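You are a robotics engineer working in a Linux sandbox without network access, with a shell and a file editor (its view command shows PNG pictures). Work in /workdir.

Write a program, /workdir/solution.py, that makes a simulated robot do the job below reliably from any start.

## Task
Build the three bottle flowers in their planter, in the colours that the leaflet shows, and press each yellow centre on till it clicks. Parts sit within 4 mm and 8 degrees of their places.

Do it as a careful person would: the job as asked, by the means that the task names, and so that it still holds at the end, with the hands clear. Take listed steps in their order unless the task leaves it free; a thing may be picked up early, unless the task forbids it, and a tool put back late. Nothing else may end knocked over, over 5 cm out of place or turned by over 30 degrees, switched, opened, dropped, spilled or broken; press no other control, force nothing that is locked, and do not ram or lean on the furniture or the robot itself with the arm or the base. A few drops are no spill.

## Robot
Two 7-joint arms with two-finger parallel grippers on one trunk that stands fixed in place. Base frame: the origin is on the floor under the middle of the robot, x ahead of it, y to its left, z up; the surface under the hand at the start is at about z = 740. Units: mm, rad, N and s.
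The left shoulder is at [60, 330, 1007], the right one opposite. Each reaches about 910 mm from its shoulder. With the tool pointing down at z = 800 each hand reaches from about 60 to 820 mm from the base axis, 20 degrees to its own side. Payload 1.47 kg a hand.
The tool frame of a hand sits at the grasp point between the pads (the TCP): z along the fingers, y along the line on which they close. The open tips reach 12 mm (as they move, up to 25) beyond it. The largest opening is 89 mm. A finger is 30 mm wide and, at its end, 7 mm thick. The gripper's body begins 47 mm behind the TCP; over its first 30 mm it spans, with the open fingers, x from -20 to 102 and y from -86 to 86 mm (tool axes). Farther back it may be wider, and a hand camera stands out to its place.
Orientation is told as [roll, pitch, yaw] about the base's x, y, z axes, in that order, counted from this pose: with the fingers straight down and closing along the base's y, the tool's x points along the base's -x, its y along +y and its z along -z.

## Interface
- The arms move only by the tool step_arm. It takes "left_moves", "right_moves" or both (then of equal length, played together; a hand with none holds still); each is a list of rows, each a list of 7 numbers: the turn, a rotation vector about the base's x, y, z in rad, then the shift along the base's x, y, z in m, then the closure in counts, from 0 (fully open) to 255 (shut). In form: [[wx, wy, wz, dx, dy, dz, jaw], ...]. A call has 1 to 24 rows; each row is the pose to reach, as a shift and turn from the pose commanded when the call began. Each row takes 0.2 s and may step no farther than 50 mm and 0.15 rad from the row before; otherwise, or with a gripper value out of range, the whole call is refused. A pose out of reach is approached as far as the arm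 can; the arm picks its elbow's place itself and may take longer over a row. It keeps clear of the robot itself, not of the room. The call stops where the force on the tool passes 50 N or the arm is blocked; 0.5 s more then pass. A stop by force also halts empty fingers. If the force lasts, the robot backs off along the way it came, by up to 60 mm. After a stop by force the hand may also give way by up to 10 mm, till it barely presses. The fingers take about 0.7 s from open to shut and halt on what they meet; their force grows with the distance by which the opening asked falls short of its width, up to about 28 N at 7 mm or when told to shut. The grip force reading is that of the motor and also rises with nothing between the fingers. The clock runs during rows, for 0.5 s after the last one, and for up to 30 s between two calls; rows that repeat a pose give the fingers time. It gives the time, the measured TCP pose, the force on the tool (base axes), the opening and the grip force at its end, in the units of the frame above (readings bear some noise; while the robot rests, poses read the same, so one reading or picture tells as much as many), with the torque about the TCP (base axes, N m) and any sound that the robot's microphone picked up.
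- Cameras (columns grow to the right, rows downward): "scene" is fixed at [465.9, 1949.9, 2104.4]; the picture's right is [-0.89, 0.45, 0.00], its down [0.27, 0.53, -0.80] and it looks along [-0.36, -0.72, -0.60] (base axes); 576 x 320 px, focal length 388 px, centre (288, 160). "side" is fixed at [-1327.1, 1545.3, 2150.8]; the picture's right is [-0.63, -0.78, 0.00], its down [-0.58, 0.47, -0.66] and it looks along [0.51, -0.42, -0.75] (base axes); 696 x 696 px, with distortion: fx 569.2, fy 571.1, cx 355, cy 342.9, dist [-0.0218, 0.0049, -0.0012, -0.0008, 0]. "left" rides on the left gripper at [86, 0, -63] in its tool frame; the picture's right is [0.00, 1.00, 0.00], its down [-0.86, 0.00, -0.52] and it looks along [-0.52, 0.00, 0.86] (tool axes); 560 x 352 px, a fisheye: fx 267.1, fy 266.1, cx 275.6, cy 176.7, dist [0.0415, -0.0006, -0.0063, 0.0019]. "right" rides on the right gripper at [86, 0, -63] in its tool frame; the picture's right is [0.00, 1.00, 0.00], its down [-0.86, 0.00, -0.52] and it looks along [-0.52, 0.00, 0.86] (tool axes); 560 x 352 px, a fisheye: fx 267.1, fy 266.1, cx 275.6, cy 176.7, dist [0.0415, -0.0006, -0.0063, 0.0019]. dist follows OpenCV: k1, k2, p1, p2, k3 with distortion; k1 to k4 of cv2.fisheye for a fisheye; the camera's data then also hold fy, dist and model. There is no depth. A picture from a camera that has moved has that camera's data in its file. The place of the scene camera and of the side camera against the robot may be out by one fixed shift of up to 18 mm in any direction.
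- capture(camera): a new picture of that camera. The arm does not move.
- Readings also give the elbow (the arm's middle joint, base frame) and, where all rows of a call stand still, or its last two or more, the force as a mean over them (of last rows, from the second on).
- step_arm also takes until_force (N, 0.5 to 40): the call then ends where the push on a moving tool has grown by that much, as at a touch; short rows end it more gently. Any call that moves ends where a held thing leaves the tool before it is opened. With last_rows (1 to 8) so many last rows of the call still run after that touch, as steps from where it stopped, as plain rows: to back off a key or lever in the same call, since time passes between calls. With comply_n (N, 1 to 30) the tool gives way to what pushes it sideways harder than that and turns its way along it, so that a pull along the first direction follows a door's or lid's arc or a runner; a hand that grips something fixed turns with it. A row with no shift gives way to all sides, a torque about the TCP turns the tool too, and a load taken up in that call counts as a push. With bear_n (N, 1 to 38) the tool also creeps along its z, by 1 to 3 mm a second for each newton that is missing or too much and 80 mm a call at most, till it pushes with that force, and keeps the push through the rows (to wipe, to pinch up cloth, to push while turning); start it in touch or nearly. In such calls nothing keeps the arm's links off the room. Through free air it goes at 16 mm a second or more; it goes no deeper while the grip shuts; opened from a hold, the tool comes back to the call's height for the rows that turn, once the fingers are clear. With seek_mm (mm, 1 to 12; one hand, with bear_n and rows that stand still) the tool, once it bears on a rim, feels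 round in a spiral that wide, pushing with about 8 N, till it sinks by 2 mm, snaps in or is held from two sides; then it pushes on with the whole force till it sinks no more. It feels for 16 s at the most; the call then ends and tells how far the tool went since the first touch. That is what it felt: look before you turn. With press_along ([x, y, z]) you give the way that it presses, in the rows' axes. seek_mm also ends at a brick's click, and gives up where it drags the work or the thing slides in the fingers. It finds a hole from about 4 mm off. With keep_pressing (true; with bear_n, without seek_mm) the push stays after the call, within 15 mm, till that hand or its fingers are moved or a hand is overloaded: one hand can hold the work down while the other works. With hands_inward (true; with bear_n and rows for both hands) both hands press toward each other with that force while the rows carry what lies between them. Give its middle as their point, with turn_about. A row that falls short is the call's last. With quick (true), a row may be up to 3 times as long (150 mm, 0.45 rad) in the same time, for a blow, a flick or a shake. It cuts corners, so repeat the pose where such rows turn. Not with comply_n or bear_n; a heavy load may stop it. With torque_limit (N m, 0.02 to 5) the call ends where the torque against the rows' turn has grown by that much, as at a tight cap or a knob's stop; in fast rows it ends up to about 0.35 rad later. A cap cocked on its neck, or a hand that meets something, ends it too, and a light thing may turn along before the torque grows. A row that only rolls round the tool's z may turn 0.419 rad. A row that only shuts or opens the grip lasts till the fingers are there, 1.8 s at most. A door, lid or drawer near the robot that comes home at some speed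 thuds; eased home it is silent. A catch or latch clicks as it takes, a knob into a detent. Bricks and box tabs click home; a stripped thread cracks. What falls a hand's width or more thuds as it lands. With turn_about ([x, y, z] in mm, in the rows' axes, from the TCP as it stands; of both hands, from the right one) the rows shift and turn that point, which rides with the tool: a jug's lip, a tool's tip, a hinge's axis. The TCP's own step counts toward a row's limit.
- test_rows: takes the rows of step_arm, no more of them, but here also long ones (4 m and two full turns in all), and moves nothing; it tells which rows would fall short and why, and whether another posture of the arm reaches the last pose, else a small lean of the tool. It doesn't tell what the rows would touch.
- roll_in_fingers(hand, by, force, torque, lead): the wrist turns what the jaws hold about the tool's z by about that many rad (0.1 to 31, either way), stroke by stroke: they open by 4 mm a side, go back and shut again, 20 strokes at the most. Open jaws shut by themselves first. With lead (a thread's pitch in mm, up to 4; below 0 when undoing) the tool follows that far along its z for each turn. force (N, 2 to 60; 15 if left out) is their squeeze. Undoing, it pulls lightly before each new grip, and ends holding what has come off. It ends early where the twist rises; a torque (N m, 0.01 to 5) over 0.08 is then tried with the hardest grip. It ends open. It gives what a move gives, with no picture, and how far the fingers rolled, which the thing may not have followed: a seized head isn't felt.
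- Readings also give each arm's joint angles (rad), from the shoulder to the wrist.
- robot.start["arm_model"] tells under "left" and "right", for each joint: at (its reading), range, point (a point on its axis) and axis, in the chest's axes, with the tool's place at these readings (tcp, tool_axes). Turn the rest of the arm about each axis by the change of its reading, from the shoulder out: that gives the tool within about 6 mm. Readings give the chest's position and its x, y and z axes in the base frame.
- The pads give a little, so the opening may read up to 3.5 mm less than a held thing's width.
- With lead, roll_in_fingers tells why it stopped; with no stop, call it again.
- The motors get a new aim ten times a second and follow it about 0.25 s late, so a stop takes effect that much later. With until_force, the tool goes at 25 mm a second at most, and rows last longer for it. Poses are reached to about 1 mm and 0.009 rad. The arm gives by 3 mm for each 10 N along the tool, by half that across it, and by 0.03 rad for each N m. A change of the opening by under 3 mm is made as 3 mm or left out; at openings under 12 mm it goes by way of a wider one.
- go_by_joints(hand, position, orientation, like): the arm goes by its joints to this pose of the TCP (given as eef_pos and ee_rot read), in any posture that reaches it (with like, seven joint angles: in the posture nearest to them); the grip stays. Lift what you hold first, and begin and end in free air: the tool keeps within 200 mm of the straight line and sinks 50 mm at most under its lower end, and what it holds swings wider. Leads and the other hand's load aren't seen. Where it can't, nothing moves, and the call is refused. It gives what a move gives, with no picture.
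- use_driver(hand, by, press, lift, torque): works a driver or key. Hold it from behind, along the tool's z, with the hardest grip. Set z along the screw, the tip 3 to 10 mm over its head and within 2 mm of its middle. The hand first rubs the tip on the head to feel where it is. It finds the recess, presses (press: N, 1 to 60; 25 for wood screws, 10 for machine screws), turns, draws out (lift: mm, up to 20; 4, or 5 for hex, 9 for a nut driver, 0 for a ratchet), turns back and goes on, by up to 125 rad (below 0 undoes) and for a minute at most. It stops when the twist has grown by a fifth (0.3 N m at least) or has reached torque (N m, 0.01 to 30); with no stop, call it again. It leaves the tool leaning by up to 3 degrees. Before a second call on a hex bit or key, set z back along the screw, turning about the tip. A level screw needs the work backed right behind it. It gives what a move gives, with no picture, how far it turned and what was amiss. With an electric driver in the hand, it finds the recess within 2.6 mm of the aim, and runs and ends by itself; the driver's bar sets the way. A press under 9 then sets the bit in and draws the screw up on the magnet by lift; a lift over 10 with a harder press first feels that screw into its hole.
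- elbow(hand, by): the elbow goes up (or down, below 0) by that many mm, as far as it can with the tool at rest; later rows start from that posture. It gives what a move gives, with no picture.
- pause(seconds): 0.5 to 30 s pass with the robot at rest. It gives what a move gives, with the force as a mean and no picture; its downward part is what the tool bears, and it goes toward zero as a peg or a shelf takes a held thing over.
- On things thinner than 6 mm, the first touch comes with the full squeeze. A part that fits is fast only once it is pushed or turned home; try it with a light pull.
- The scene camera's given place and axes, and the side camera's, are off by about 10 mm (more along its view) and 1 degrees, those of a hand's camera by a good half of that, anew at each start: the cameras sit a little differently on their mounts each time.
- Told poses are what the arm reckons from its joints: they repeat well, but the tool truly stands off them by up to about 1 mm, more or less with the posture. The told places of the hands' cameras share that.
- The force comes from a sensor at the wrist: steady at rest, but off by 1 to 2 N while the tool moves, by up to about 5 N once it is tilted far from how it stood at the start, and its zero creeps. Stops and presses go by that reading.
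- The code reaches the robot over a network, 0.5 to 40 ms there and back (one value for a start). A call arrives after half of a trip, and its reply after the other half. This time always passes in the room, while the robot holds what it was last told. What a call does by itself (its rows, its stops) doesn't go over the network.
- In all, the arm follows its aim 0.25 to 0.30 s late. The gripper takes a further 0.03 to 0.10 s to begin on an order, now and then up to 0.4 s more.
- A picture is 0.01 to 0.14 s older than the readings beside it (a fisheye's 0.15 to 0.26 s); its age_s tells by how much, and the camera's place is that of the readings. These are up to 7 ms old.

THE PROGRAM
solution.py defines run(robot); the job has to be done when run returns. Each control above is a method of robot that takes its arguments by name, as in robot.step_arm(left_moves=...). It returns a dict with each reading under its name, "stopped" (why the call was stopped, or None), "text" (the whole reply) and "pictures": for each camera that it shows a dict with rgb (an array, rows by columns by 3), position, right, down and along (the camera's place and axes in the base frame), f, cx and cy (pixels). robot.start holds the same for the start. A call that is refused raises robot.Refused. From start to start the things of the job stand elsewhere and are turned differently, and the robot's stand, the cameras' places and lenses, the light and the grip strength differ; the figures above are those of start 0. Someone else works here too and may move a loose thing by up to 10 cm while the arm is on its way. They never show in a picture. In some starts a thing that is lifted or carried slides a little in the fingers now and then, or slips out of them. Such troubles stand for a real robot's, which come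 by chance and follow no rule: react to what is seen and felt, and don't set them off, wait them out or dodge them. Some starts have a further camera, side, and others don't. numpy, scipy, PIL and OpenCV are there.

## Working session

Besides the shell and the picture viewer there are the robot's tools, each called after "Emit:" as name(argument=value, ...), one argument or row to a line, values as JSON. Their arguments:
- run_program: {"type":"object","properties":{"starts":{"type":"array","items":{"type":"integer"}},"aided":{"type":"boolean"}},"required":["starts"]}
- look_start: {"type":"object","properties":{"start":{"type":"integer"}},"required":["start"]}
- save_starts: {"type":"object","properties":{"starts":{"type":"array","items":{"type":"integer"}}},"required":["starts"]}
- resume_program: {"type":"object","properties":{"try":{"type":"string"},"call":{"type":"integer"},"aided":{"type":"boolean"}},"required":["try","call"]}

Start 0 reads:
time_s: 0.0
left_eef_pos: [441.6, 140.3, 1038.4]
left_ee_rot: [0.0, -0.002, 0.003]
left_contact_force: [0.0, 0.0, 0.0]
left_torque: [0.0, 0.0, 0.0]
left_width: 88.9
left_gripper_force: 0.0
left_joint angles: [0.717, -0.185, -0.234, 2.028, -0.044, 1.292, -2.639]
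left_elbow: [65.0, 342.0, 1303.8]
right_eef_pos: [495.8, -248.2, 1006.6]
right_ee_rot: [0.0, 0.0, 0.002]
right_contact_force: [0.0, 0.0, 0.0]
right_torque: [0.0, 0.0, 0.0]
right_width: 88.9
right_gripper_force: 0.0
right_joint angles: [1.283, -0.223, -1.014, 2.046, -0.201, 1.222, -2.793]
right_elbow: [91.8, -379.0, 1299.0]
chest position: [0.1, -0.2, 1006.9]
chest axes: [[1.0, 0.0004, 0.0], [-0.0004, 1.0, 0.0], [0.0, 0.0, 1.0]]
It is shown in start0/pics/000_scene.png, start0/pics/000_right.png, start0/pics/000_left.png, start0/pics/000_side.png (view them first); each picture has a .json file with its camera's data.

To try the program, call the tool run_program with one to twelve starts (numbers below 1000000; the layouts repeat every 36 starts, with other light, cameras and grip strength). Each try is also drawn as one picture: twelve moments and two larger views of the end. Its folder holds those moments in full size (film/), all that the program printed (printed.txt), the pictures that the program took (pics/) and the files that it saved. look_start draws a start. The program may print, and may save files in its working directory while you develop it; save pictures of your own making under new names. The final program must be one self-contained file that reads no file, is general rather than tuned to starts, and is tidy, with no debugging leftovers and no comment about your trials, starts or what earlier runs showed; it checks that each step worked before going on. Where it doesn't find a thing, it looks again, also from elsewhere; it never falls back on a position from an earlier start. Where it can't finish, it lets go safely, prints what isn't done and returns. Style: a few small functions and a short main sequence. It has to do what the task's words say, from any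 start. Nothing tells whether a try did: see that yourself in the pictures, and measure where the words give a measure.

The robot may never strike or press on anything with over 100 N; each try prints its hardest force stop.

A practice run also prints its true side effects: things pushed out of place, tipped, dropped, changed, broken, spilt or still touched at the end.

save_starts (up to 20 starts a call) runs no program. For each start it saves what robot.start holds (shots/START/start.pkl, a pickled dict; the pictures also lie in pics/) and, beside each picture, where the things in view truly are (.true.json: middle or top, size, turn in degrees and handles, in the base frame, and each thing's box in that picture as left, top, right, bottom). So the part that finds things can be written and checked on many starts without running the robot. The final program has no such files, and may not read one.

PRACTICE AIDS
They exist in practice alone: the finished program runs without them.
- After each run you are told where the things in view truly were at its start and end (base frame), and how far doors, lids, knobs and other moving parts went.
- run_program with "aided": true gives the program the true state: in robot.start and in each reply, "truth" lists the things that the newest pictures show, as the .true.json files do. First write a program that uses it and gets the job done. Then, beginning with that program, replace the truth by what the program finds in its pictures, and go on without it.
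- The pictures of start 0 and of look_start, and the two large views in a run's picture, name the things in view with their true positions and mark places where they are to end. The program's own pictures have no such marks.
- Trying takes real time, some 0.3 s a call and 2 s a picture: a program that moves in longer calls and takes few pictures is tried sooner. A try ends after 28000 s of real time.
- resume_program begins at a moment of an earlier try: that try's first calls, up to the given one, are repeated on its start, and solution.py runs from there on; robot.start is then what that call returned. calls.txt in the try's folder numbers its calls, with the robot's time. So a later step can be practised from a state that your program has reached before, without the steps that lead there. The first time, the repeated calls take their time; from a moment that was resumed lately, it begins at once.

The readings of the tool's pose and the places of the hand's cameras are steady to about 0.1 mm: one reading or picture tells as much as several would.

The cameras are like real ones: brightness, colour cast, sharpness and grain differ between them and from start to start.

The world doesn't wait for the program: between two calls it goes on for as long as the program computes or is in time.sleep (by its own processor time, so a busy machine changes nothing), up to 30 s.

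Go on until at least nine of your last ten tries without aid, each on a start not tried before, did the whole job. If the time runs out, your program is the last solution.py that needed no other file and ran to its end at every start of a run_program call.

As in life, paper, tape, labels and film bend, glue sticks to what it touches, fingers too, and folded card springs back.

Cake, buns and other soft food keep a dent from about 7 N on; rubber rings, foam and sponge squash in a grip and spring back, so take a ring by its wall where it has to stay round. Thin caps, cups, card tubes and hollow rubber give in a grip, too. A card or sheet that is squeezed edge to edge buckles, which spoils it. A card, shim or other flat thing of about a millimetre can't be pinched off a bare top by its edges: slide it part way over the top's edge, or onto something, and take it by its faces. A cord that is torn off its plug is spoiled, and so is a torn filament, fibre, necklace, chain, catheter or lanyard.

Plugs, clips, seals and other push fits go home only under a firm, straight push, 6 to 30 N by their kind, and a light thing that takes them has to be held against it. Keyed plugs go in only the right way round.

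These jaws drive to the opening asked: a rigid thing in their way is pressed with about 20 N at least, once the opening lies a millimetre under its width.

```bash
cd /workdir; ls -laR . | head -50; for f in start0/pics/*.json; do echo $f; cat $f; echo; done; nproc; free -g; python3 -c "import cv2, numpy, scipy; print(cv2.__version__, numpy.__version__, scipy.__version__)"; pip list 2>/dev/null
```

```text
.:
total 16
drwxr-xr-x  4 agent agent 4096 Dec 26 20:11 .
drwxr-xr-x 22 root  root  4096 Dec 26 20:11 ..
drwxr-xr-x  2 agent agent 4096 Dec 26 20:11 pics
drwxr-xr-x  3 agent agent 4096 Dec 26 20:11 start0

./pics:
total 8
drwxr-xr-x 2 agent agent 4096 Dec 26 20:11 .
drwxr-xr-x 4 agent agent 4096 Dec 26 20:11 ..

./start0:
total 12
drwxr-xr-x 3 agent agent 4096 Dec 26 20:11 .
drwxr-xr-x 4 agent agent 4096 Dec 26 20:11 ..
drwxr-xr-x 2 agent agent 4096 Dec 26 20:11 pics

./start0/pics:
total 1496
drwxr-xr-x 2 agent agent   4096 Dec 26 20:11 .
drwxr-xr-x 3 agent agent   4096 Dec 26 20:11 ..
-rw-r--r-- 1 agent agent    270 Jan  1  1970 000_left.json
-rw-r--r-- 1 agent agent 306303 Jan  1  1970 000_left.png
-rw-r--r-- 1 agent agent    272 Jan  1  1970 000_right.json
-rw-r--r-- 1 agent agent 263403 Jan  1  1970 000_right.png
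-rw-r--r-- 1 agent agent    197 Jan  1  1970 000_scene.json
-rw-r--r-- 1 agent agent 288523 Jan  1  1970 000_scene.png
-rw-r--r-- 1 agent agent    278 Jan  1  1970 000_side.json
-rw-r--r-- 1 agent agent 642191 Jan  1  1970 000_side.png
start0/pics/000_left.json
{"position": [355.5, 140.4, 1102.5], "right": [-0.0021, 1.0, 0.0004], "down": [0.8549, 0.0016, 0.5188], "along": [0.5189, 0.0014, -0.8549], "f": 267.1, "cx": 275.6, "cy": 176.7, "fy": 266.1, "dist": [0.0415, -0.0006, -0.0063, 0.0019], "model": "fisheye", "age_s": 0.159}
start0/pics/000_right.json
{"position": [409.9, -247.0, 1069.6], "right": [-0.0003, 1.0, 0.0008], "down": [0.8556, -0.0002, 0.5176], "along": [0.5176, 0.0009, -0.8556], "f": 267.1, "cx": 275.6, "cy": 176.7, "fy": 266.1, "dist": [0.0415, -0.0006, -0.0063, 0.0019], "model": "fisheye", "age_s": 0.208}
start0/pics/000_scene.json
{"position": [465.9, 1949.9, 2104.4], "right": [-0.8947, 0.4466, 0.0], "down": [0.2669, 0.5348, -0.8017], "along": [-0.3581, -0.7173, -0.5977], "f": 388.3, "cx": 288.0, "cy": 160.0, "age_s": 0.054}
start0/pics/000_side.json
{"position": [-1327.1, 1545.3, 2150.8], "right": [-0.6317, -0.7752, 0.0], "down": [-0.5814, 0.4738, -0.6614], "along": [0.5127, -0.4178, -0.75], "f": 569.2, "cx": 355.0, "cy": 342.9, "fy": 571.1, "dist": [-0.0218, 0.0049, -0.0012, -0.0008, 0], "model": "radial", "age_s": 0.029}
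2
               total        used        free      shared  buff/cache   available
Mem:               3           0           3           0           0           3
Swap:              0           0           0
4.12.0 2.3.5 1.16.1
```

View /workdir/start0/pics/000_scene.png

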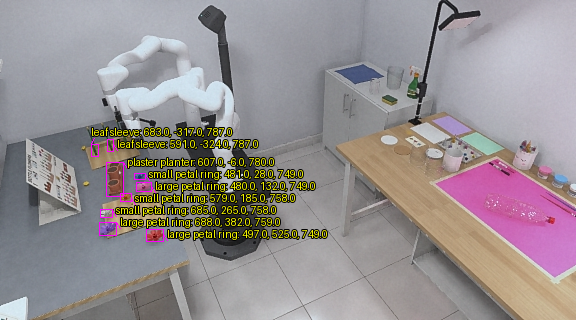

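View /workdir/start0/pics/000_right.png

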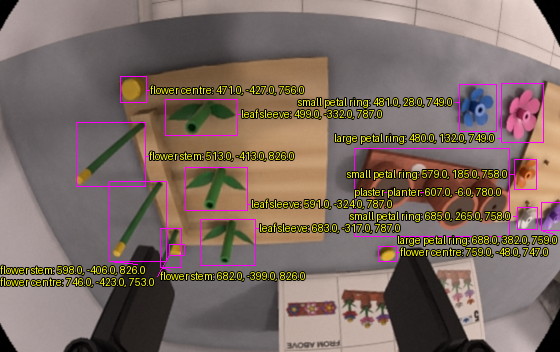

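View /workdir/start0/pics/000_left.png

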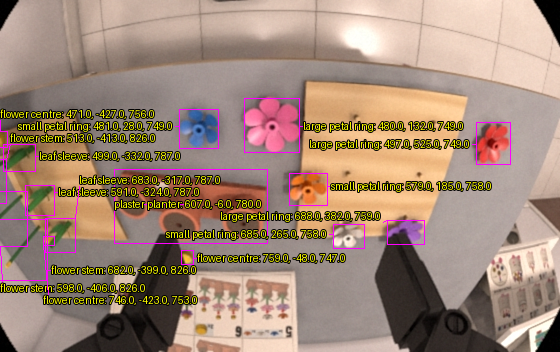

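View /workdir/start0/pics/000_side.png

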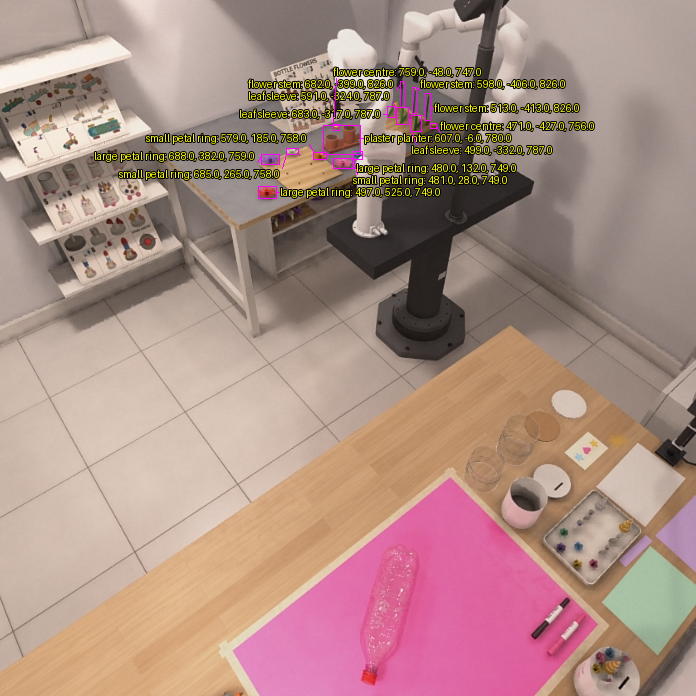

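Emit:
save_starts(
  starts=[0,1,2,3,4,5,6,7,8,9,10,11],
)

```text
shots/0: start.pkl, pics/000_scene.true.json, pics/000_right.true.json, pics/000_left.true.json, pics/000_side.true.json
shots/1: start.pkl, pics/000_scene.true.json, pics/000_right.true.json, pics/000_left.true.json, pics/000_side.true.json
shots/2: start.pkl, pics/000_scene.true.json, pics/000_right.true.json, pics/000_left.true.json, pics/000_side.true.json
shots/3: start.pkl, pics/000_scene.true.json, pics/000_right.true.json, pics/000_left.true.json, pics/000_side.true.json
shots/4: start.pkl, pics/000_scene.true.json, pics/000_right.true.json, pics/000_left.true.json, pics/000_side.true.json
shots/5: start.pkl, pics/000_scene.true.json, pics/000_right.true.json, pics/000_left.true.json, pics/000_side.true.json
shots/6: start.pkl, pics/000_scene.true.json, pics/000_right.true.json, pics/000_left.true.json, pics/000_side.true.json
shots/7: start.pkl, pics/000_scene.true.json, pics/000_right.true.json, pics/000_left.true.json, pics/000_side.true.json
shots/8: start.pkl, pics/000_scene.true.json, pics/000_right.true.json, pics/000_left.true.json, pics/000_side.true.json
shots/9: start.pkl, pics/000_scene.true.json, pics/000_right.true.json, pics/000_left.true.json, pics/000_side.true.json
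shots/10: start.pkl, pics/000_scene.true.json, pics/000_right.true.json, pics/000_left.true.json, pics/000_side.true.json
shots/11: start.pkl, pics/000_scene.true.json, pics/000_right.true.json, pics/000_left.true.json, pics/000_side.true.json
```

```bash
cd /workdir; ls -R shots/0; for f in shots/0/pics/*.true.json; do echo $f; cat $f; echo; done; python3 -c "
import pickle
s=pickle.load(open('shots/0/start.pkl','rb'))
for k,v in s.items():
    if k=='pictures':
        for c,p in v.items(): print(c,{a:(b if a!='rgb' else b.shape) for a,b in p.items()})
    else: print(k, v)
"
```

```text
shots/0:
pics
start.pkl

shots/0/pics:
000_left.json
000_left.png
000_left.true.json
000_right.json
000_right.png
000_right.true.json
000_scene.json
000_scene.png
000_scene.true.json
000_side.json
000_side.png
000_side.true.json
shots/0/pics/000_left.true.json
{"time_s": 0.0, "things": [{"name": "plaster planter", "centre": [607.0, -6.0, 780.0], "size": [250.0, 70.0, 80.0], "yaw": -97.0, "tilt": 0, "foot_top_z": [740.0, 820.0], "box": [114, 169, 267, 243]}, {"name": "flower stem", "centre": [513.0, -413.0, 826.0], "size": [8.0, 8.0, 154.0], "yaw": -86.0, "tilt": 0, "foot_top_z": [749.0, 903.0], "box": [-41, 159, 6, 203]}, {"name": "leaf sleeve", "centre": [499.0, -332.0, 787.0], "size": [82.0, 19.0, 76.0], "yaw": -86.0, "tilt": 0, "foot_top_z": [749.0, 825.0], "box": [3, 144, 35, 171]}, {"name": "large petal ring", "centre": [688.0, 382.0, 759.0], "size": [82.0, 74.0, 19.0], "yaw": 12.0, "tilt": 3, "foot_top_z": [747.0, 771.0], "box": [387, 220, 424, 244]}, {"name": "small petal ring", "centre": [579.0, 185.0, 758.0], "size": [57.0, 58.0, 18.0], "yaw": -131.0, "tilt": 0, "foot_top_z": [749.0, 767.0], "box": [289, 173, 327, 205]}, {"name": "flower stem", "centre": [598.0, -406.0, 826.0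], "size": [8.0, 8.0, 154.0], "yaw": -86.0, "tilt": 0, "foot_top_z": [749.0, 903.0], "box": [-22, 191, 27, 246]}, {"name": "leaf sleeve", "centre": [591.0, -324.0, 787.0], "size": [82.0, 19.0, 76.0], "yaw": -86.0, "tilt": 0, "foot_top_z": [749.0, 825.0], "box": [25, 185, 54, 215]}, {"name": "large petal ring", "centre": [480.0, 132.0, 749.0], "size": [82.0, 74.0, 19.0], "yaw": 127.0, "tilt": 0, "foot_top_z": [740.0, 759.0], "box": [244, 98, 299, 152]}, {"name": "small petal ring", "centre": [685.0, 265.0, 758.0], "size": [57.0, 58.0, 18.0], "yaw": -46.0, "tilt": 0, "foot_top_z": [749.0, 767.0], "box": [333, 224, 364, 248]}, {"name": "flower stem", "centre": [682.0, -399.0, 826.0], "size": [8.0, 8.0, 154.0], "yaw": -86.0, "tilt": 0, "foot_top_z": [749.0, 903.0], "box": [-1, 219, 47, 280]}, {"name": "leaf sleeve", "centre": [683.0, -317.0, 787.0], "size": [82.0, 19.0, 76.0], "yaw": -86.0, "tilt": 0, "foot_top_z": [749.0, 825.0], "box": [45, 218, 75, 252]}, {"name": "large petal ring", "centre": [497.0, 525.0, 749.0], "size": [82.0, 74.0, 19.0], "yaw": 94.0, "tilt": 0, "foot_top_z": [740.0, 759.0], "box": [476, 122, 510, 164]}, {"name": "small petal ring", "centre": [481.0, 28.0, 749.0], "size": [57.0, 58.0, 18.0], "yaw": -167.0, "tilt": 0, "foot_top_z": [740.0, 758.0], "box": [179, 109, 218, 148]}, {"name": "flower centre", "centre": [471.0, -427.0, 756.0], "size": [27.0, 27.0, 14.0], "yaw": 152.0, "tilt": 0, "foot_top_z": [749.0, 763.0], "box": [-7, 131, 7, 147]}, {"name": "flower centre", "centre": [746.0, -423.0, 753.0], "size": [27.0, 27.0, 14.0], "yaw": -108.0, "tilt": 31, "foot_top_z": [738.0, 768.0], "box": [43, 236, 54, 245]}, {"name": "flower centre", "centre": [759.0, -48.0, 747.0], "size": [27.0, 27.0, 14.0], "yaw": 15.0, "tilt": 0, "foot_top_z": [740.0, 754.0],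 "box": [181, 250, 193, 264]}]}
shots/0/pics/000_right.true.json
{"time_s": 0.0, "things": [{"name": "plaster planter", "centre": [607.0, -6.0, 780.0], "size": [250.0, 70.0, 80.0], "yaw": -97.0, "tilt": 0, "foot_top_z": [740.0, 820.0], "box": [354, 148, 509, 236]}, {"name": "flower stem", "centre": [513.0, -413.0, 826.0], "size": [8.0, 8.0, 154.0], "yaw": -86.0, "tilt": 0, "foot_top_z": [749.0, 903.0], "box": [76, 122, 145, 186]}, {"name": "leaf sleeve", "centre": [499.0, -332.0, 787.0], "size": [82.0, 19.0, 76.0], "yaw": -86.0, "tilt": 0, "foot_top_z": [749.0, 825.0], "box": [165, 99, 237, 135]}, {"name": "large petal ring", "centre": [688.0, 382.0, 759.0], "size": [82.0, 74.0, 19.0], "yaw": 12.0, "tilt": 3, "foot_top_z": [747.0, 771.0], "box": [541, 202, 567, 230]}, {"name": "small petal ring", "centre": [579.0, 185.0, 758.0], "size": [57.0, 58.0, 18.0], "yaw": -131.0, "tilt": 0, "foot_top_z": [749.0, 767.0], "box": [514, 159, 536, 189]}, {"name": "flower stem", "centre": [598.0, -406.0, 826.0], "size": [8.0, 8.0, 154.0], "yaw": -86.0, "tilt": 0, "foot_top_z": [749.0, 903.0], "box": [109, 181, 166, 261]}, {"name": "leaf sleeve", "centre": [591.0, -324.0, 787.0], "size": [82.0, 19.0, 76.0], "yaw": -86.0, "tilt": 0, "foot_top_z": [749.0, 825.0], "box": [185, 167, 247, 210]}, {"name": "large petal ring", "centre": [480.0, 132.0, 749.0], "size": [82.0, 74.0, 19.0], "yaw": 127.0, "tilt": 0, "foot_top_z": [740.0, 759.0], "box": [501, 83, 543, 142]}, {"name": "small petal ring", "centre": [685.0, 265.0, 758.0], "size": [57.0, 58.0, 18.0], "yaw": -46.0, "tilt": 0, "foot_top_z": [749.0, 767.0], "box": [517, 207, 537, 229]}, {"name": "flower stem", "centre": [682.0, -399.0, 826.0], "size": [8.0, 8.0, 154.0], "yaw": -86.0, "tilt": 0, "foot_top_z": [749.0, 903.0], "box": [160, 228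, 181, 267]}, {"name": "leaf sleeve", "centre": [683.0, -317.0, 787.0], "size": [82.0, 19.0, 76.0], "yaw": -86.0, "tilt": 0, "foot_top_z": [749.0, 825.0], "box": [200, 219, 255, 265]}, {"name": "large petal ring", "centre": [497.0, 525.0, 749.0], "size": [82.0, 74.0, 19.0], "yaw": 94.0, "tilt": 0, "foot_top_z": [740.0, 759.0]}, {"name": "small petal ring", "centre": [481.0, 28.0, 749.0], "size": [57.0, 58.0, 18.0], "yaw": -167.0, "tilt": 0, "foot_top_z": [740.0, 758.0], "box": [459, 84, 496, 131]}, {"name": "flower centre", "centre": [471.0, -427.0, 756.0], "size": [27.0, 27.0, 14.0], "yaw": 152.0, "tilt": 0, "foot_top_z": [749.0, 763.0], "box": [120, 76, 146, 102]}, {"name": "flower centre", "centre": [746.0, -423.0, 753.0], "size": [27.0, 27.0, 14.0], "yaw": -108.0, "tilt": 31, "foot_top_z": [738.0, 768.0], "box": [169, 244, 184, 255]}, {"name": "flower centre", "centre": [759.0, -48.0, 747.0], "size": [27.0, 27.0, 14.0], "yaw": 15.0, "tilt": 0, "foot_top_z": [740.0, 754.0], "box": [378, 246, 396, 261]}]}
shots/0/pics/000_scene.true.json
{"time_s": 0.0, "things": [{"name": "plaster planter", "centre": [607.0, -6.0, 780.0], "size": [250.0, 70.0, 80.0], "yaw": -97.0, "tilt": 0, "foot_top_z": [740.0, 820.0], "box": [106, 162, 123, 196]}, {"name": "flower stem", "centre": [513.0, -413.0, 826.0], "size": [8.0, 8.0, 154.0], "yaw": -86.0, "tilt": 0, "foot_top_z": [749.0, 903.0]}, {"name": "leaf sleeve", "centre": [499.0, -332.0, 787.0], "size": [82.0, 19.0, 76.0], "yaw": -86.0, "tilt": 0, "foot_top_z": [749.0, 825.0]}, {"name": "large petal ring", "centre": [688.0, 382.0, 759.0], "size": [82.0, 74.0, 19.0], "yaw": 12.0, "tilt": 3, "foot_top_z": [747.0, 771.0], "box": [99, 222, 116, 235]}, {"name": "small petal ring", "centre": [579.0, 185.0, 758.0], "size": [57.0, 58.0, 18.0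], "yaw": -131.0, "tilt": 0, "foot_top_z": [749.0, 767.0], "box": [120, 193, 131, 201]}, {"name": "flower stem", "centre": [598.0, -406.0, 826.0], "size": [8.0, 8.0, 154.0], "yaw": -86.0, "tilt": 0, "foot_top_z": [749.0, 903.0]}, {"name": "leaf sleeve", "centre": [591.0, -324.0, 787.0], "size": [82.0, 19.0, 76.0], "yaw": -86.0, "tilt": 0, "foot_top_z": [749.0, 825.0], "box": [107, 139, 113, 151]}, {"name": "large petal ring", "centre": [480.0, 132.0, 749.0], "size": [82.0, 74.0, 19.0], "yaw": 127.0, "tilt": 0, "foot_top_z": [740.0, 759.0], "box": [136, 182, 151, 191]}, {"name": "small petal ring", "centre": [685.0, 265.0, 758.0], "size": [57.0, 58.0, 18.0], "yaw": -46.0, "tilt": 0, "foot_top_z": [749.0, 767.0], "box": [100, 209, 112, 217]}, {"name": "flower stem", "centre": [682.0, -399.0, 826.0], "size": [8.0, 8.0, 154.0], "yaw": -86.0, "tilt": 0, "foot_top_z": [749.0, 903.0]}, {"name": "leaf sleeve", "centre": [683.0, -317.0, 787.0], "size": [82.0, 19.0, 76.0], "yaw": -86.0, "tilt": 0, "foot_top_z": [749.0, 825.0], "box": [91, 144, 98, 156]}, {"name": "large petal ring", "centre": [497.0, 525.0, 749.0], "size": [82.0, 74.0, 19.0], "yaw": 94.0, "tilt": 0, "foot_top_z": [740.0, 759.0], "box": [146, 229, 163, 241]}, {"name": "small petal ring", "centre": [481.0, 28.0, 749.0], "size": [57.0, 58.0, 18.0], "yaw": -167.0, "tilt": 0, "foot_top_z": [740.0, 758.0], "box": [134, 173, 145, 179]}, {"name": "flower centre", "centre": [471.0, -427.0, 756.0], "size": [27.0, 27.0, 14.0], "yaw": 152.0, "tilt": 0, "foot_top_z": [749.0, 763.0]}, {"name": "flower centre", "centre": [746.0, -423.0, 753.0], "size": [27.0, 27.0, 14.0], "yaw": -108.0, "tilt": 31, "foot_top_z": [738.0, 768.0]}, {"name": "flower centre", "centre": [759.0, -48.0, 747.0], "size": [27.0, 27.0, 14.0], "yaw": 15.0, "tilt":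 0, "foot_top_z": [740.0, 754.0]}]}
shots/0/pics/000_side.true.json
{"time_s": 0.0, "things": [{"name": "plaster planter", "centre": [607.0, -6.0, 780.0], "size": [250.0, 70.0, 80.0], "yaw": -97.0, "tilt": 0, "foot_top_z": [740.0, 820.0], "box": [323, 125, 360, 154]}, {"name": "flower stem", "centre": [513.0, -413.0, 826.0], "size": [8.0, 8.0, 154.0], "yaw": -86.0, "tilt": 0, "foot_top_z": [749.0, 903.0], "box": [425, 93, 430, 120]}, {"name": "leaf sleeve", "centre": [499.0, -332.0, 787.0], "size": [82.0, 19.0, 76.0], "yaw": -86.0, "tilt": 0, "foot_top_z": [749.0, 825.0], "box": [411, 115, 421, 131]}, {"name": "large petal ring", "centre": [688.0, 382.0, 759.0], "size": [82.0, 74.0, 19.0], "yaw": 12.0, "tilt": 3, "foot_top_z": [747.0, 771.0], "box": [261, 154, 279, 164]}, {"name": "small petal ring", "centre": [579.0, 185.0, 758.0], "size": [57.0, 58.0, 18.0], "yaw": -131.0, "tilt": 0, "foot_top_z": [749.0, 767.0], "box": [313, 152, 326, 159]}, {"name": "flower stem", "centre": [598.0, -406.0, 826.0], "size": [8.0, 8.0, 154.0], "yaw": -86.0, "tilt": 0, "foot_top_z": [749.0, 903.0], "box": [412, 87, 416, 113]}, {"name": "leaf sleeve", "centre": [591.0, -324.0, 787.0], "size": [82.0, 19.0, 76.0], "yaw": -86.0, "tilt": 0, "foot_top_z": [749.0, 825.0], "box": [396, 107, 408, 124]}, {"name": "large petal ring", "centre": [480.0, 132.0, 749.0], "size": [82.0, 74.0, 19.0], "yaw": 127.0, "tilt": 0, "foot_top_z": [740.0, 759.0], "box": [333, 158, 352, 168]}, {"name": "small petal ring", "centre": [685.0, 265.0, 758.0], "size": [57.0, 58.0, 18.0], "yaw": -46.0, "tilt": 0, "foot_top_z": [749.0, 767.0], "box": [286, 148, 298, 154]}, {"name": "flower stem", "centre": [682.0, -399.0, 826.0], "size": [8.0, 8.0, 154.0], "yaw": -86.0, "tilt": 0, "foot_top_z": [749.0, 903.0], "box": [400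, 81, 404, 107]}, {"name": "leaf sleeve", "centre": [683.0, -317.0, 787.0], "size": [82.0, 19.0, 76.0], "yaw": -86.0, "tilt": 0, "foot_top_z": [749.0, 825.0], "box": [387, 106, 395, 117]}, {"name": "large petal ring", "centre": [497.0, 525.0, 749.0], "size": [82.0, 74.0, 19.0], "yaw": 94.0, "tilt": 0, "foot_top_z": [740.0, 759.0], "box": [258, 186, 276, 198]}, {"name": "small petal ring", "centre": [481.0, 28.0, 749.0], "size": [57.0, 58.0, 18.0], "yaw": -167.0, "tilt": 0, "foot_top_z": [740.0, 758.0], "box": [353, 151, 362, 159]}, {"name": "flower centre", "centre": [471.0, -427.0, 756.0], "size": [27.0, 27.0, 14.0], "yaw": 152.0, "tilt": 0, "foot_top_z": [749.0, 763.0], "box": [430, 123, 436, 128]}, {"name": "flower centre", "centre": [746.0, -423.0, 753.0], "size": [27.0, 27.0, 14.0], "yaw": -108.0, "tilt": 31, "foot_top_z": [738.0, 768.0]}, {"name": "flower centre", "centre": [759.0, -48.0, 747.0], "size": [27.0, 27.0, 14.0], "yaw": 15.0, "tilt": 0, "foot_top_z": [740.0, 754.0], "box": [333, 124, 339, 130]}]}
stopped None
text time_s: 0.0
left_eef_pos: [441.6, 140.3, 1038.4]
left_ee_rot: [0.0, -0.002, 0.003]
left_contact_force: [0.0, 0.0, 0.0]
left_torque: [0.0, 0.0, 0.0]
left_width: 88.9
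left_gripper_force: 0.0
left_joint angles: [0.717, -0.185, -0.234, 2.028, -0.044, 1.292, -2.639]
left_elbow: [65.0, 342.0, 1303.8]
right_eef_pos: [495.8, -248.2, 1006.6]
right_ee_rot: [0.0, 0.0, 0.002]
right_contact_force: [0.0, 0.0, 0.0]
right_torque: [0.0, 0.0, 0.0]
right_width: 88.9
right_gripper_force: 0.0
right_joint angles: [1.283, -0.223, -1.014, 2.046, -0.201, 1.222, -2.793]
right_elbow: [91.8, -379.0, 1299.0]
chest position: [0.1, -0.2, 1006.9]
chest axes: [[1.0, 0.0004, 0.0], [-0.0004, 1.0, 0.0], [0.0, 0.0, 1.0]]
time_s 0.0
left_eef_pos [441.6, 140.3, 1038.4]
left_ee_rot [0.0, -0.002, 0.003]
left_contact_force [0.0, 0.0, 0.0]
left_torque [0.0, 0.0, 0.0]
left_width 88.9
left_gripper_force 0.0
left_joint angles [0.717, -0.185, -0.234, 2.028, -0.044, 1.292, -2.639]
left_elbow [65.0, 342.0, 1303.8]
right_eef_pos [495.8, -248.2, 1006.6]
right_ee_rot [0.0, 0.0, 0.002]
right_contact_force [0.0, 0.0, 0.0]
right_torque [0.0, 0.0, 0.0]
right_width 88.9
right_gripper_force 0.0
right_joint angles [1.283, -0.223, -1.014, 2.046, -0.201, 1.222, -2.793]
right_elbow [91.8, -379.0, 1299.0]
chest position [0.1, -0.2, 1006.9]
chest axes [[1.0, 0.0004, 0.0], [-0.0004, 1.0, 0.0], [0.0, 0.0, 1.0]]
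scene {'position': array([ 465.9, 1949.9, 2104.4]), 'right': array([-0.8947,  0.4466,  0.    ]), 'down': array([ 0.2669,  0.5348, -0.8017]), 'along': array([-0.3581, -0.7173, -0.5977]), 'f': 388.3, 'cx': 288.0, 'cy': 160.0, 'age_s': 0.054, 'rgb': (320, 576, 3)}
right {'position': array([ 409.9, -247. , 1069.6]), 'right': array([-3.e-04,  1.e+00,  8.e-04]), 'down': array([ 8.556e-01, -2.000e-04,  5.176e-01]), 'along': array([ 0.5176,  0.0009, -0.8556]), 'f': 267.1, 'cx': 275.6, 'cy': 176.7, 'fy': 266.1, 'dist': array([ 0.0415, -0.0006, -0.0063,  0.0019]), 'model': 'fisheye', 'age_s': 0.208, 'rgb': (352, 560, 3)}
left {'position': array([ 355.5,  140.4, 1102.5]), 'right': array([-2.1e-03,  1.0e+00,  4.0e-04]), 'down': array([0.8549, 0.0016, 0.5188]), 'along': array([ 0.5189,  0.0014, -0.8549]), 'f': 267.1, 'cx': 275.6, 'cy': 176.7, 'fy': 266.1, 'dist': array([ 0.0415, -0.0006, -0.0063,  0.0019]), 'model': 'fisheye', 'age_s': 0.159, 'rgb': (352, 560, 3)}
side {'position': array([-1327.1,  1545.3,  2150.8]), 'right': array([-0.6317, -0.7752,  0.    ]), 'down': array([-0.5814,  0.4738, -0.6614]), 'along': array([ 0.5127, -0.4178, -0.75  ]), 'f': 569.2, 'cx': 355.0, 'cy': 342.9, 'fy': 571.1, 'dist': array([-0.0218,  0.0049, -0.0012, -0.0008,  0.    ]), 'model': 'radial', 'age_s': 0.029, 'rgb': (696, 696, 3)}
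arm_model {'left': {'at': [0.71716, -0.18448, -0.23387, 2.02807, -0.04433, 1.29172, -2.63981], 'range': [[-3.05433, 3.05433], [-2.02458, 2.05949], [-3.05433, 3.05433], [-0.05236, 3.15905], [-3.05433, 3.05433], [-1.65806, 3.10669], [-3.05433, 3.05433]], 'point': [[60.0, 330.0, 0.0], [60.0, 330.0, 0.0], [19.5, 365.3, 288.0], [65.3, 341.5, 297.4], [374.8, 176.7, 278.1], [374.8, 176.7, 278.1], [441.7, 140.2, 181.2]], 'axis': [[0.0, 0.0, -1.0], [0.6573, 0.7537, 0.0], [0.1383, -0.1206, -0.983], [0.4676, 0.8829, -0.0425], [-0.8444, 0.4604, 0.2739], [0.4788, 0.8779, 0.0002], [-0.0016, 0.0007, 1.0]], 'slides': [False, False, False, False, False, False, False], 'tcp': [441.9, 140.1, 31.4], 'tool_axes': [[-1.0, -0.0025, -0.0016], [-0.0025, 1.0, -0.0007], [0.0016, -0.0007, -1.0]]}, 'right': {'at': [1.28229, -0.2227, -1.01369, 2.04535, -0.20124, 1.22208, -2.7927], 'range': [[-3.05433, 3.05433], [-2.02458, 2.05949], [-3.05433, 3.05433], [-0.05236, 3.15905], [-3.05433, 3.05433], [-1.65806, 3.10669], [-3.05433, 3.05433]], 'point': [[60.0, -330.0, 0.0], [60.0, -330.0, 0.0], [41.6, -392.1, 285.8], [92.0, -378.8, 291.9], [424.1, -274.2, 246.2], [424.1, -274.2, 246.2], [495.5, -248.2, 149.3]], 'axis': [[0.0, 0.0, 1.0], [-0.9587, 0.2845, 0.0], [-0.0629, -0.2118, 0.9753], [-0.2714, 0.944, 0.1875], [0.883, 0.3218, -0.3417], [-0.3425, 0.9395, -0.0003], [0.0002, -0.0003, -1.0]], 'slides': [False, False, False, False, False, False, False], 'tcp': [495.6, -248.3, -0.5], 'tool_axes': [[-1.0, -0.0006, -0.0002], [-0.0006, 1.0, -0.0003], [0.0002, -0.0003, -1.0]]}}
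```

```bash
cd /workdir; mkdir -p v; cat > up.py <<'E'
import sys,cv2,numpy as np
# up.py out scale cols files...
out,sc,cols=sys.argv[1],float(sys.argv[2]),int(sys.argv[3])
ims=[cv2.resize(cv2.imread(f),None,fx=sc,fy=sc,interpolation=cv2.INTER_CUBIC) for f in sys.argv[4:]]
h=max(i.shape[0] for i in ims); w=max(i.shape[1] for i in ims)
ims=[cv2.copyMakeBorder(i,0,h-i.shape[0],0,w-i.shape[1],cv2.BORDER_CONSTANT) for i in ims]
while len(ims)%cols: ims.append(np.zeros_like(ims[0]))
cv2.imwrite(out,np.vstack([np.hstack(ims[i:i+cols]) for i in range(0,len(ims),cols)]))
E
python3 up.py v/a.png 2 1 shots/0/pics/000_right.png shots/0/pics/000_left.png
python3 up.py v/b.png 1 2 shots/{1,2,3,4}/pics/000_{right,left}.png
python3 - <<'E'
import json,glob
for s in range(12):
    T={}
    for f in sorted(glob.glob(f'shots/{s}/pics/*.true.json')):
        for t in json.load(open(f))['things']: T[(t['name'],tuple(t['centre']))]=t
    print('start',s)
    for k in sorted(T): t=T[k]; print('  ',t['name'],t['centre'],t['size'],t['yaw'],t['tilt'],t['foot_top_z'])
    if s>3: break
E
```

```text
start 0
   flower centre [471.0, -427.0, 756.0] [27.0, 27.0, 14.0] 152.0 0 [749.0, 763.0]
   flower centre [746.0, -423.0, 753.0] [27.0, 27.0, 14.0] -108.0 31 [738.0, 768.0]
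   flower centre [759.0, -48.0, 747.0] [27.0, 27.0, 14.0] 15.0 0 [740.0, 754.0]
   flower stem [513.0, -413.0, 826.0] [8.0, 8.0, 154.0] -86.0 0 [749.0, 903.0]
   flower stem [598.0, -406.0, 826.0] [8.0, 8.0, 154.0] -86.0 0 [749.0, 903.0]
   flower stem [682.0, -399.0, 826.0] [8.0, 8.0, 154.0] -86.0 0 [749.0, 903.0]
   large petal ring [480.0, 132.0, 749.0] [82.0, 74.0, 19.0] 127.0 0 [740.0, 759.0]
   large petal ring [497.0, 525.0, 749.0] [82.0, 74.0, 19.0] 94.0 0 [740.0, 759.0]
   large petal ring [688.0, 382.0, 759.0] [82.0, 74.0, 19.0] 12.0 3 [747.0, 771.0]
   leaf sleeve [499.0, -332.0, 787.0] [82.0, 19.0, 76.0] -86.0 0 [749.0, 825.0]
   leaf sleeve [591.0, -324.0, 787.0] [82.0, 19.0, 76.0] -86.0 0 [749.0, 825.0]
   leaf sleeve [683.0, -317.0, 787.0] [82.0, 19.0, 76.0] -86.0 0 [749.0, 825.0]
   plaster planter [607.0, -6.0, 780.0] [250.0, 70.0, 80.0] -97.0 0 [740.0, 820.0]
   small petal ring [481.0, 28.0, 749.0] [57.0, 58.0, 18.0] -167.0 0 [740.0, 758.0]
   small petal ring [579.0, 185.0, 758.0] [57.0, 58.0, 18.0] -131.0 0 [749.0, 767.0]
   small petal ring [685.0, 265.0, 758.0] [57.0, 58.0, 18.0] -46.0 0 [749.0, 767.0]
start 1
   flower centre [433.0, -14.0, 747.0] [27.0, 27.0, 14.0] 91.0 0 [740.0, 754.0]
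   flower centre [652.0, -453.0, 747.0] [27.0, 27.0, 14.0] -30.0 0 [740.0, 754.0]
   flower centre [749.0, -335.0, 747.0] [27.0, 27.0, 14.0] -59.0 0 [740.0, 754.0]
   flower stem [455.0, -345.0, 826.0] [8.0, 8.0, 154.0] -90.0 0 [749.0, 903.0]
   flower stem [540.0, -345.0, 826.0] [8.0, 8.0, 154.0] -90.0 0 [749.0, 903.0]
   flower stem [625.0, -345.0, 826.0] [8.0, 8.0, 154.0] -90.0 0 [749.0, 903.0]
   large petal ring [397.0, 403.0, 758.0] [82.0, 74.0, 19.0] 18.0 0 [749.0, 768.0]
   large petal ring [424.0, 190.0, 749.0] [82.0, 74.0, 19.0] -78.0 0 [740.0, 759.0]
   large petal ring [667.0, 508.0, 758.0] [82.0, 74.0, 19.0] 140.0 0 [749.0, 768.0]
   leaf sleeve [448.0, -263.0, 787.0] [82.0, 19.0, 76.0] -90.0 0 [749.0, 825.0]
   leaf sleeve [540.0, -263.0, 787.0] [82.0, 19.0, 76.0] -90.0 0 [749.0, 825.0]
   leaf sleeve [632.0, -263.0, 787.0] [82.0, 19.0, 76.0] -90.0 0 [749.0, 825.0]
   plaster planter [555.0, 24.0, 780.0] [250.0, 70.0, 80.0] -88.0 0 [740.0, 820.0]
   small petal ring [426.0, 65.0, 749.0] [57.0, 58.0, 18.0] 63.0 0 [740.0, 758.0]
   small petal ring [557.0, 263.0, 758.0] [57.0, 58.0, 18.0] -161.0 0 [749.0, 767.0]
   small petal ring [673.0, 122.0, 749.0] [57.0, 58.0, 18.0] -168.0 0 [740.0, 758.0]
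start 2
   flower centre [537.0, -55.0, 747.0] [27.0, 27.0, 14.0] -87.0 0 [740.0, 754.0]
   flower centre [655.0, -452.0, 747.0] [27.0, 27.0, 14.0] -55.0 0 [740.0, 754.0]
   flower centre [742.0, -409.0, 747.0] [27.0, 27.0, 14.0] -23.0 0 [740.0, 754.0]
   flower stem [605.0, -345.0, 826.0] [8.0, 8.0, 154.0] -90.0 0 [749.0, 903.0]
   flower stem [690.0, -345.0, 826.0] [8.0, 8.0, 154.0] -90.0 0 [749.0, 903.0]
   flower stem [775.0, -345.0, 826.0] [8.0, 8.0, 154.0] -90.0 0 [749.0, 903.0]
   large petal ring [551.0, 324.0, 758.0] [82.0, 74.0, 19.0] -17.0 0 [749.0, 768.0]
   large petal ring [711.0, 572.0, 749.0] [82.0, 74.0, 19.0] -86.0 0 [740.0, 759.0]
   large petal ring [734.0, 402.0, 758.0] [82.0, 74.0, 19.0] 99.0 0 [749.0, 768.0]
   leaf sleeve [598.0, -263.0, 787.0] [82.0, 19.0, 76.0] -90.0 0 [749.0, 825.0]
   leaf sleeve [690.0, -263.0, 787.0] [82.0, 19.0, 76.0] -90.0 0 [749.0, 825.0]
   leaf sleeve [782.0, -263.0, 787.0] [82.0, 19.0, 76.0] -90.0 0 [749.0, 825.0]
   plaster planter [682.0, 52.0, 780.0] [250.0, 70.0, 80.0] -97.0 0 [740.0, 820.0]
   small petal ring [567.0, 114.0, 749.0] [57.0, 58.0, 18.0] -109.0 0 [740.0, 758.0]
   small petal ring [730.0, 308.0, 758.0] [57.0, 58.0, 18.0] -77.0 0 [749.0, 767.0]
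   small petal ring [813.0, 41.0, 749.0] [57.0, 58.0, 18.0] 87.0 0 [740.0, 758.0]
start 3
   flower centre [443.0, -58.0, 747.0] [27.0, 27.0, 14.0] -178.0 0 [740.0, 754.0]
   flower centre [472.0, 58.0, 747.0] [27.0, 27.0, 14.0] -129.0 0 [740.0, 754.0]
   flower centre [700.0, -213.0, 756.0] [27.0, 27.0, 14.0] 106.0 0 [749.0, 763.0]
   flower stem [469.0, -413.0, 826.0] [8.0, 8.0, 154.0] -94.0 0 [749.0, 903.0]
   flower stem [554.0, -419.0, 826.0] [8.0, 8.0, 154.0] -94.0 0 [749.0, 903.0]
   flower stem [639.0, -425.0, 826.0] [8.0, 8.0, 154.0] -94.0 0 [749.0, 903.0]
   large petal ring [610.0, 528.0, 749.0] [82.0, 74.0, 19.0] -67.0 0 [740.0, 759.0]
   large petal ring [626.0, 360.0, 759.0] [82.0, 74.0, 19.0] -111.0 0 [749.0, 768.0]
   large petal ring [763.0, 468.0, 749.0] [82.0, 74.0, 19.0] 7.0 0 [740.0, 759.0]
   leaf sleeve [468.0, -330.0, 787.0] [82.0, 19.0, 76.0] -94.0 0 [749.0, 825.0]
   leaf sleeve [560.0, -337.0, 787.0] [82.0, 19.0, 76.0] -94.0 0 [749.0, 825.0]
   leaf sleeve [652.0, -343.0, 787.0] [82.0, 19.0, 76.0] -94.0 0 [749.0, 825.0]
   plaster planter [600.0, 4.0, 780.0] [250.0, 70.0, 80.0] -85.0 0 [740.0, 820.0]
   small petal ring [481.0, 177.0, 758.0] [57.0, 58.0, 18.0] 95.0 0 [749.0, 767.0]
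   small petal ring [488.0, 324.0, 758.0] [57.0, 58.0, 18.0] 100.0 0 [749.0, 767.0]
   small petal ring [724.0, -96.0, 749.0] [57.0, 58.0, 18.0] -111.0 0 [740.0, 758.0]
start 4
   flower centre [570.0, -551.0, 747.0] [27.0, 27.0, 14.0] 11.0 0 [740.0, 754.0]
   flower centre [657.0, -336.0, 756.0] [27.0, 27.0, 14.0] -62.0 0 [749.0, 763.0]
   flower centre [680.0, -493.0, 747.0] [27.0, 27.0, 14.0] 57.0 0 [740.0, 754.0]
   flower stem [528.0, -411.0, 826.0] [8.0, 8.0, 154.0] -93.0 0 [749.0, 903.0]
   flower stem [613.0, -415.0, 826.0] [8.0, 8.0, 154.0] -93.0 0 [749.0, 903.0]
   flower stem [698.0, -419.0, 826.0] [8.0, 8.0, 154.0] -93.0 0 [749.0, 903.0]
   large petal ring [482.0, 349.0, 751.0] [82.0, 74.0, 19.0] -39.0 14 [729.0, 774.0]
   large petal ring [587.0, 234.0, 759.0] [82.0, 74.0, 19.0] -10.0 2 [748.0, 770.0]
   large petal ring [843.0, 294.0, 749.0] [82.0, 74.0, 19.0] -29.0 0 [740.0, 759.0]
   leaf sleeve [525.0, -329.0, 787.0] [82.0, 19.0, 76.0] -93.0 0 [749.0, 825.0]
   leaf sleeve [617.0, -333.0, 787.0] [82.0, 19.0, 76.0] -93.0 0 [749.0, 825.0]
   leaf sleeve [709.0, -337.0, 787.0] [82.0, 19.0, 76.0] -93.0 0 [749.0, 825.0]
   plaster planter [669.0, -24.0, 780.0] [250.0, 70.0, 80.0] -82.0 0 [740.0, 820.0]
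   small petal ring [534.0, 73.0, 749.0] [57.0, 58.0, 18.0] 125.0 0 [740.0, 758.0]
   small petal ring [676.0, 472.0, 749.0] [57.0, 58.0, 18.0] 162.0 0 [740.0, 758.0]
   small petal ring [690.0, 234.0, 758.0] [57.0, 58.0, 18.0] -66.0 0 [749.0, 767.0]
```

View /workdir/v/a.png

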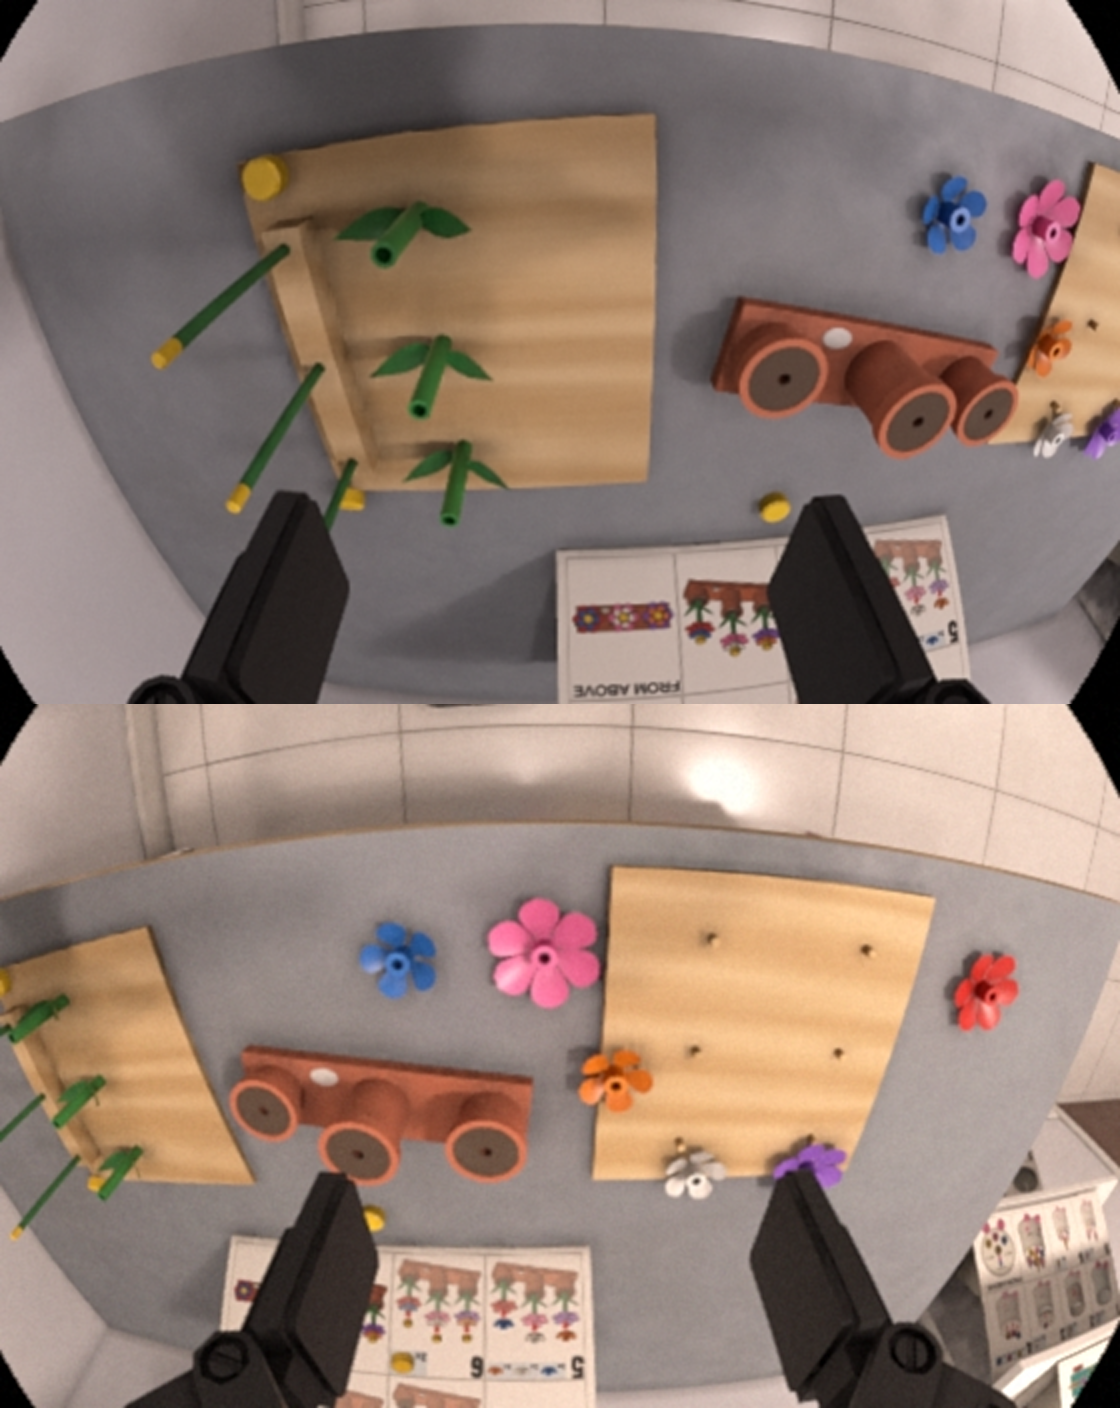

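View /workdir/v/b.png

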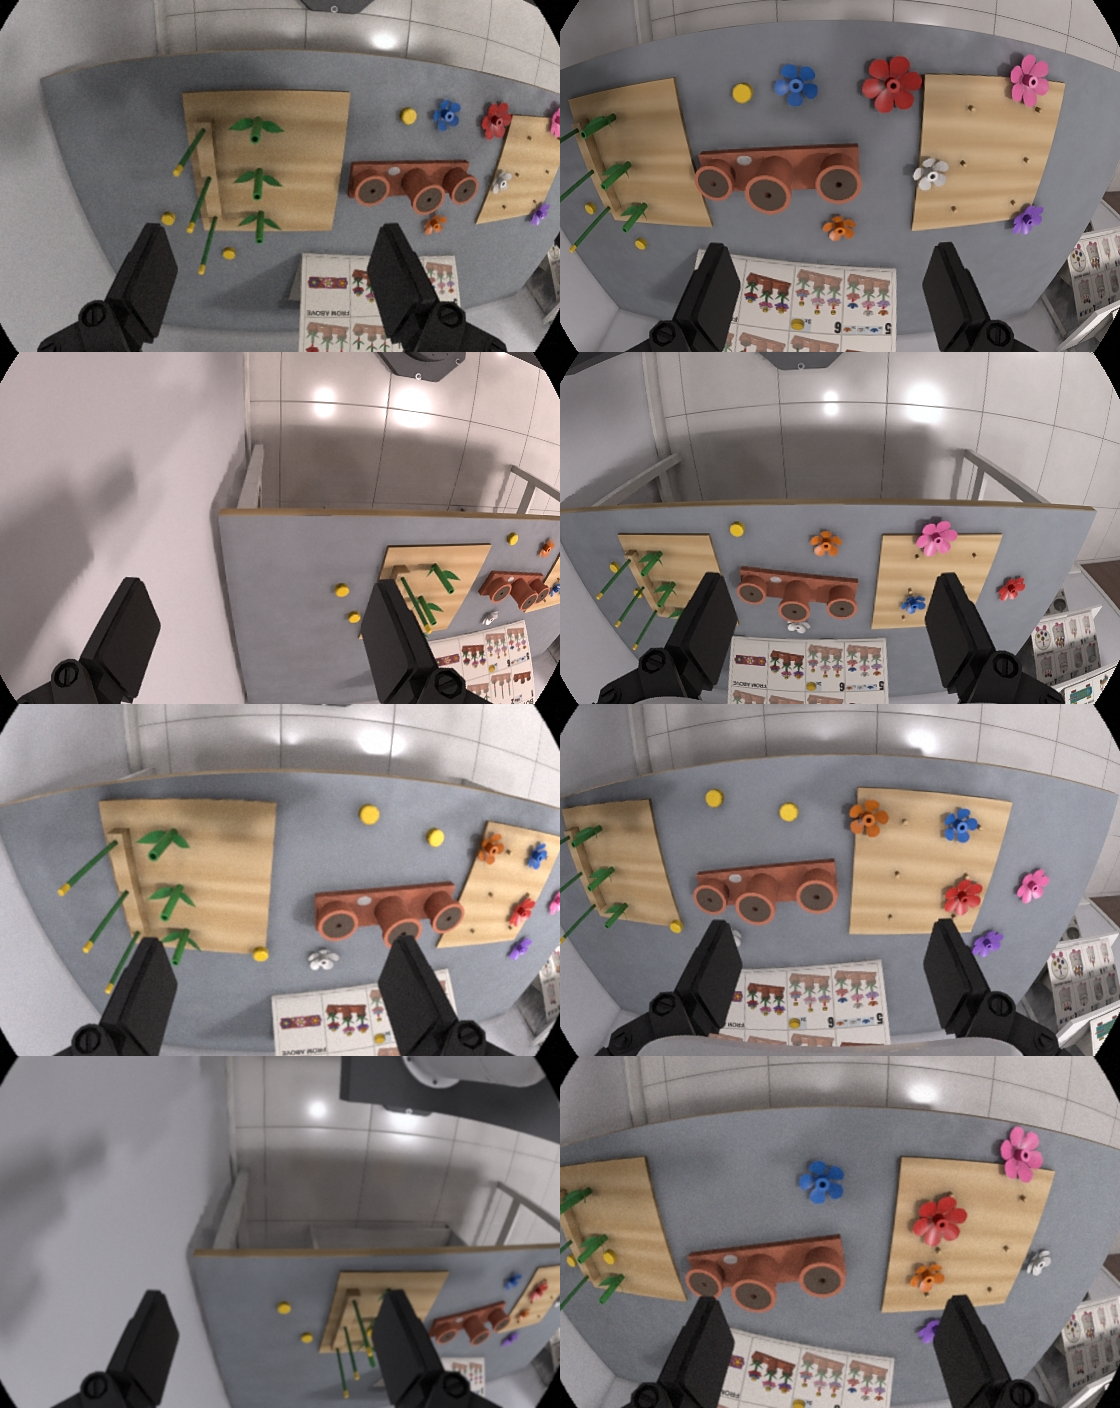

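Emit:
save_starts(
  starts=[12,13,14,15,16,17,18,19,20,21,22,23],
)

```text
shots/12: start.pkl, pics/000_scene.true.json, pics/000_right.true.json, pics/000_left.true.json, pics/000_side.true.json
shots/13: start.pkl, pics/000_scene.true.json, pics/000_right.true.json, pics/000_left.true.json, pics/000_side.true.json
shots/14: start.pkl, pics/000_scene.true.json, pics/000_right.true.json, pics/000_left.true.json, pics/000_side.true.json
shots/15: start.pkl, pics/000_scene.true.json, pics/000_right.true.json, pics/000_left.true.json, pics/000_side.true.json
shots/16: start.pkl, pics/000_scene.true.json, pics/000_right.true.json, pics/000_left.true.json, pics/000_side.true.json
shots/17: start.pkl, pics/000_scene.true.json, pics/000_right.true.json, pics/000_left.true.json, pics/000_side.true.json
shots/18: start.pkl, pics/000_scene.true.json, pics/000_right.true.json, pics/000_left.true.json, pics/000_side.true.json
shots/19: start.pkl, pics/000_scene.true.json, pics/000_right.true.json, pics/000_left.true.json, pics/000_side.true.json
shots/20: start.pkl, pics/000_scene.true.json, pics/000_right.true.json, pics/000_left.true.json, pics/000_side.true.json
shots/21: start.pkl, pics/000_scene.true.json, pics/000_right.true.json, pics/000_left.true.json, pics/000_side.true.json
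shots/22: start.pkl, pics/000_scene.true.json, pics/000_right.true.json, pics/000_left.true.json, pics/000_side.true.json
shots/23: start.pkl, pics/000_scene.true.json, pics/000_right.true.json, pics/000_left.true.json, pics/000_side.true.json
```

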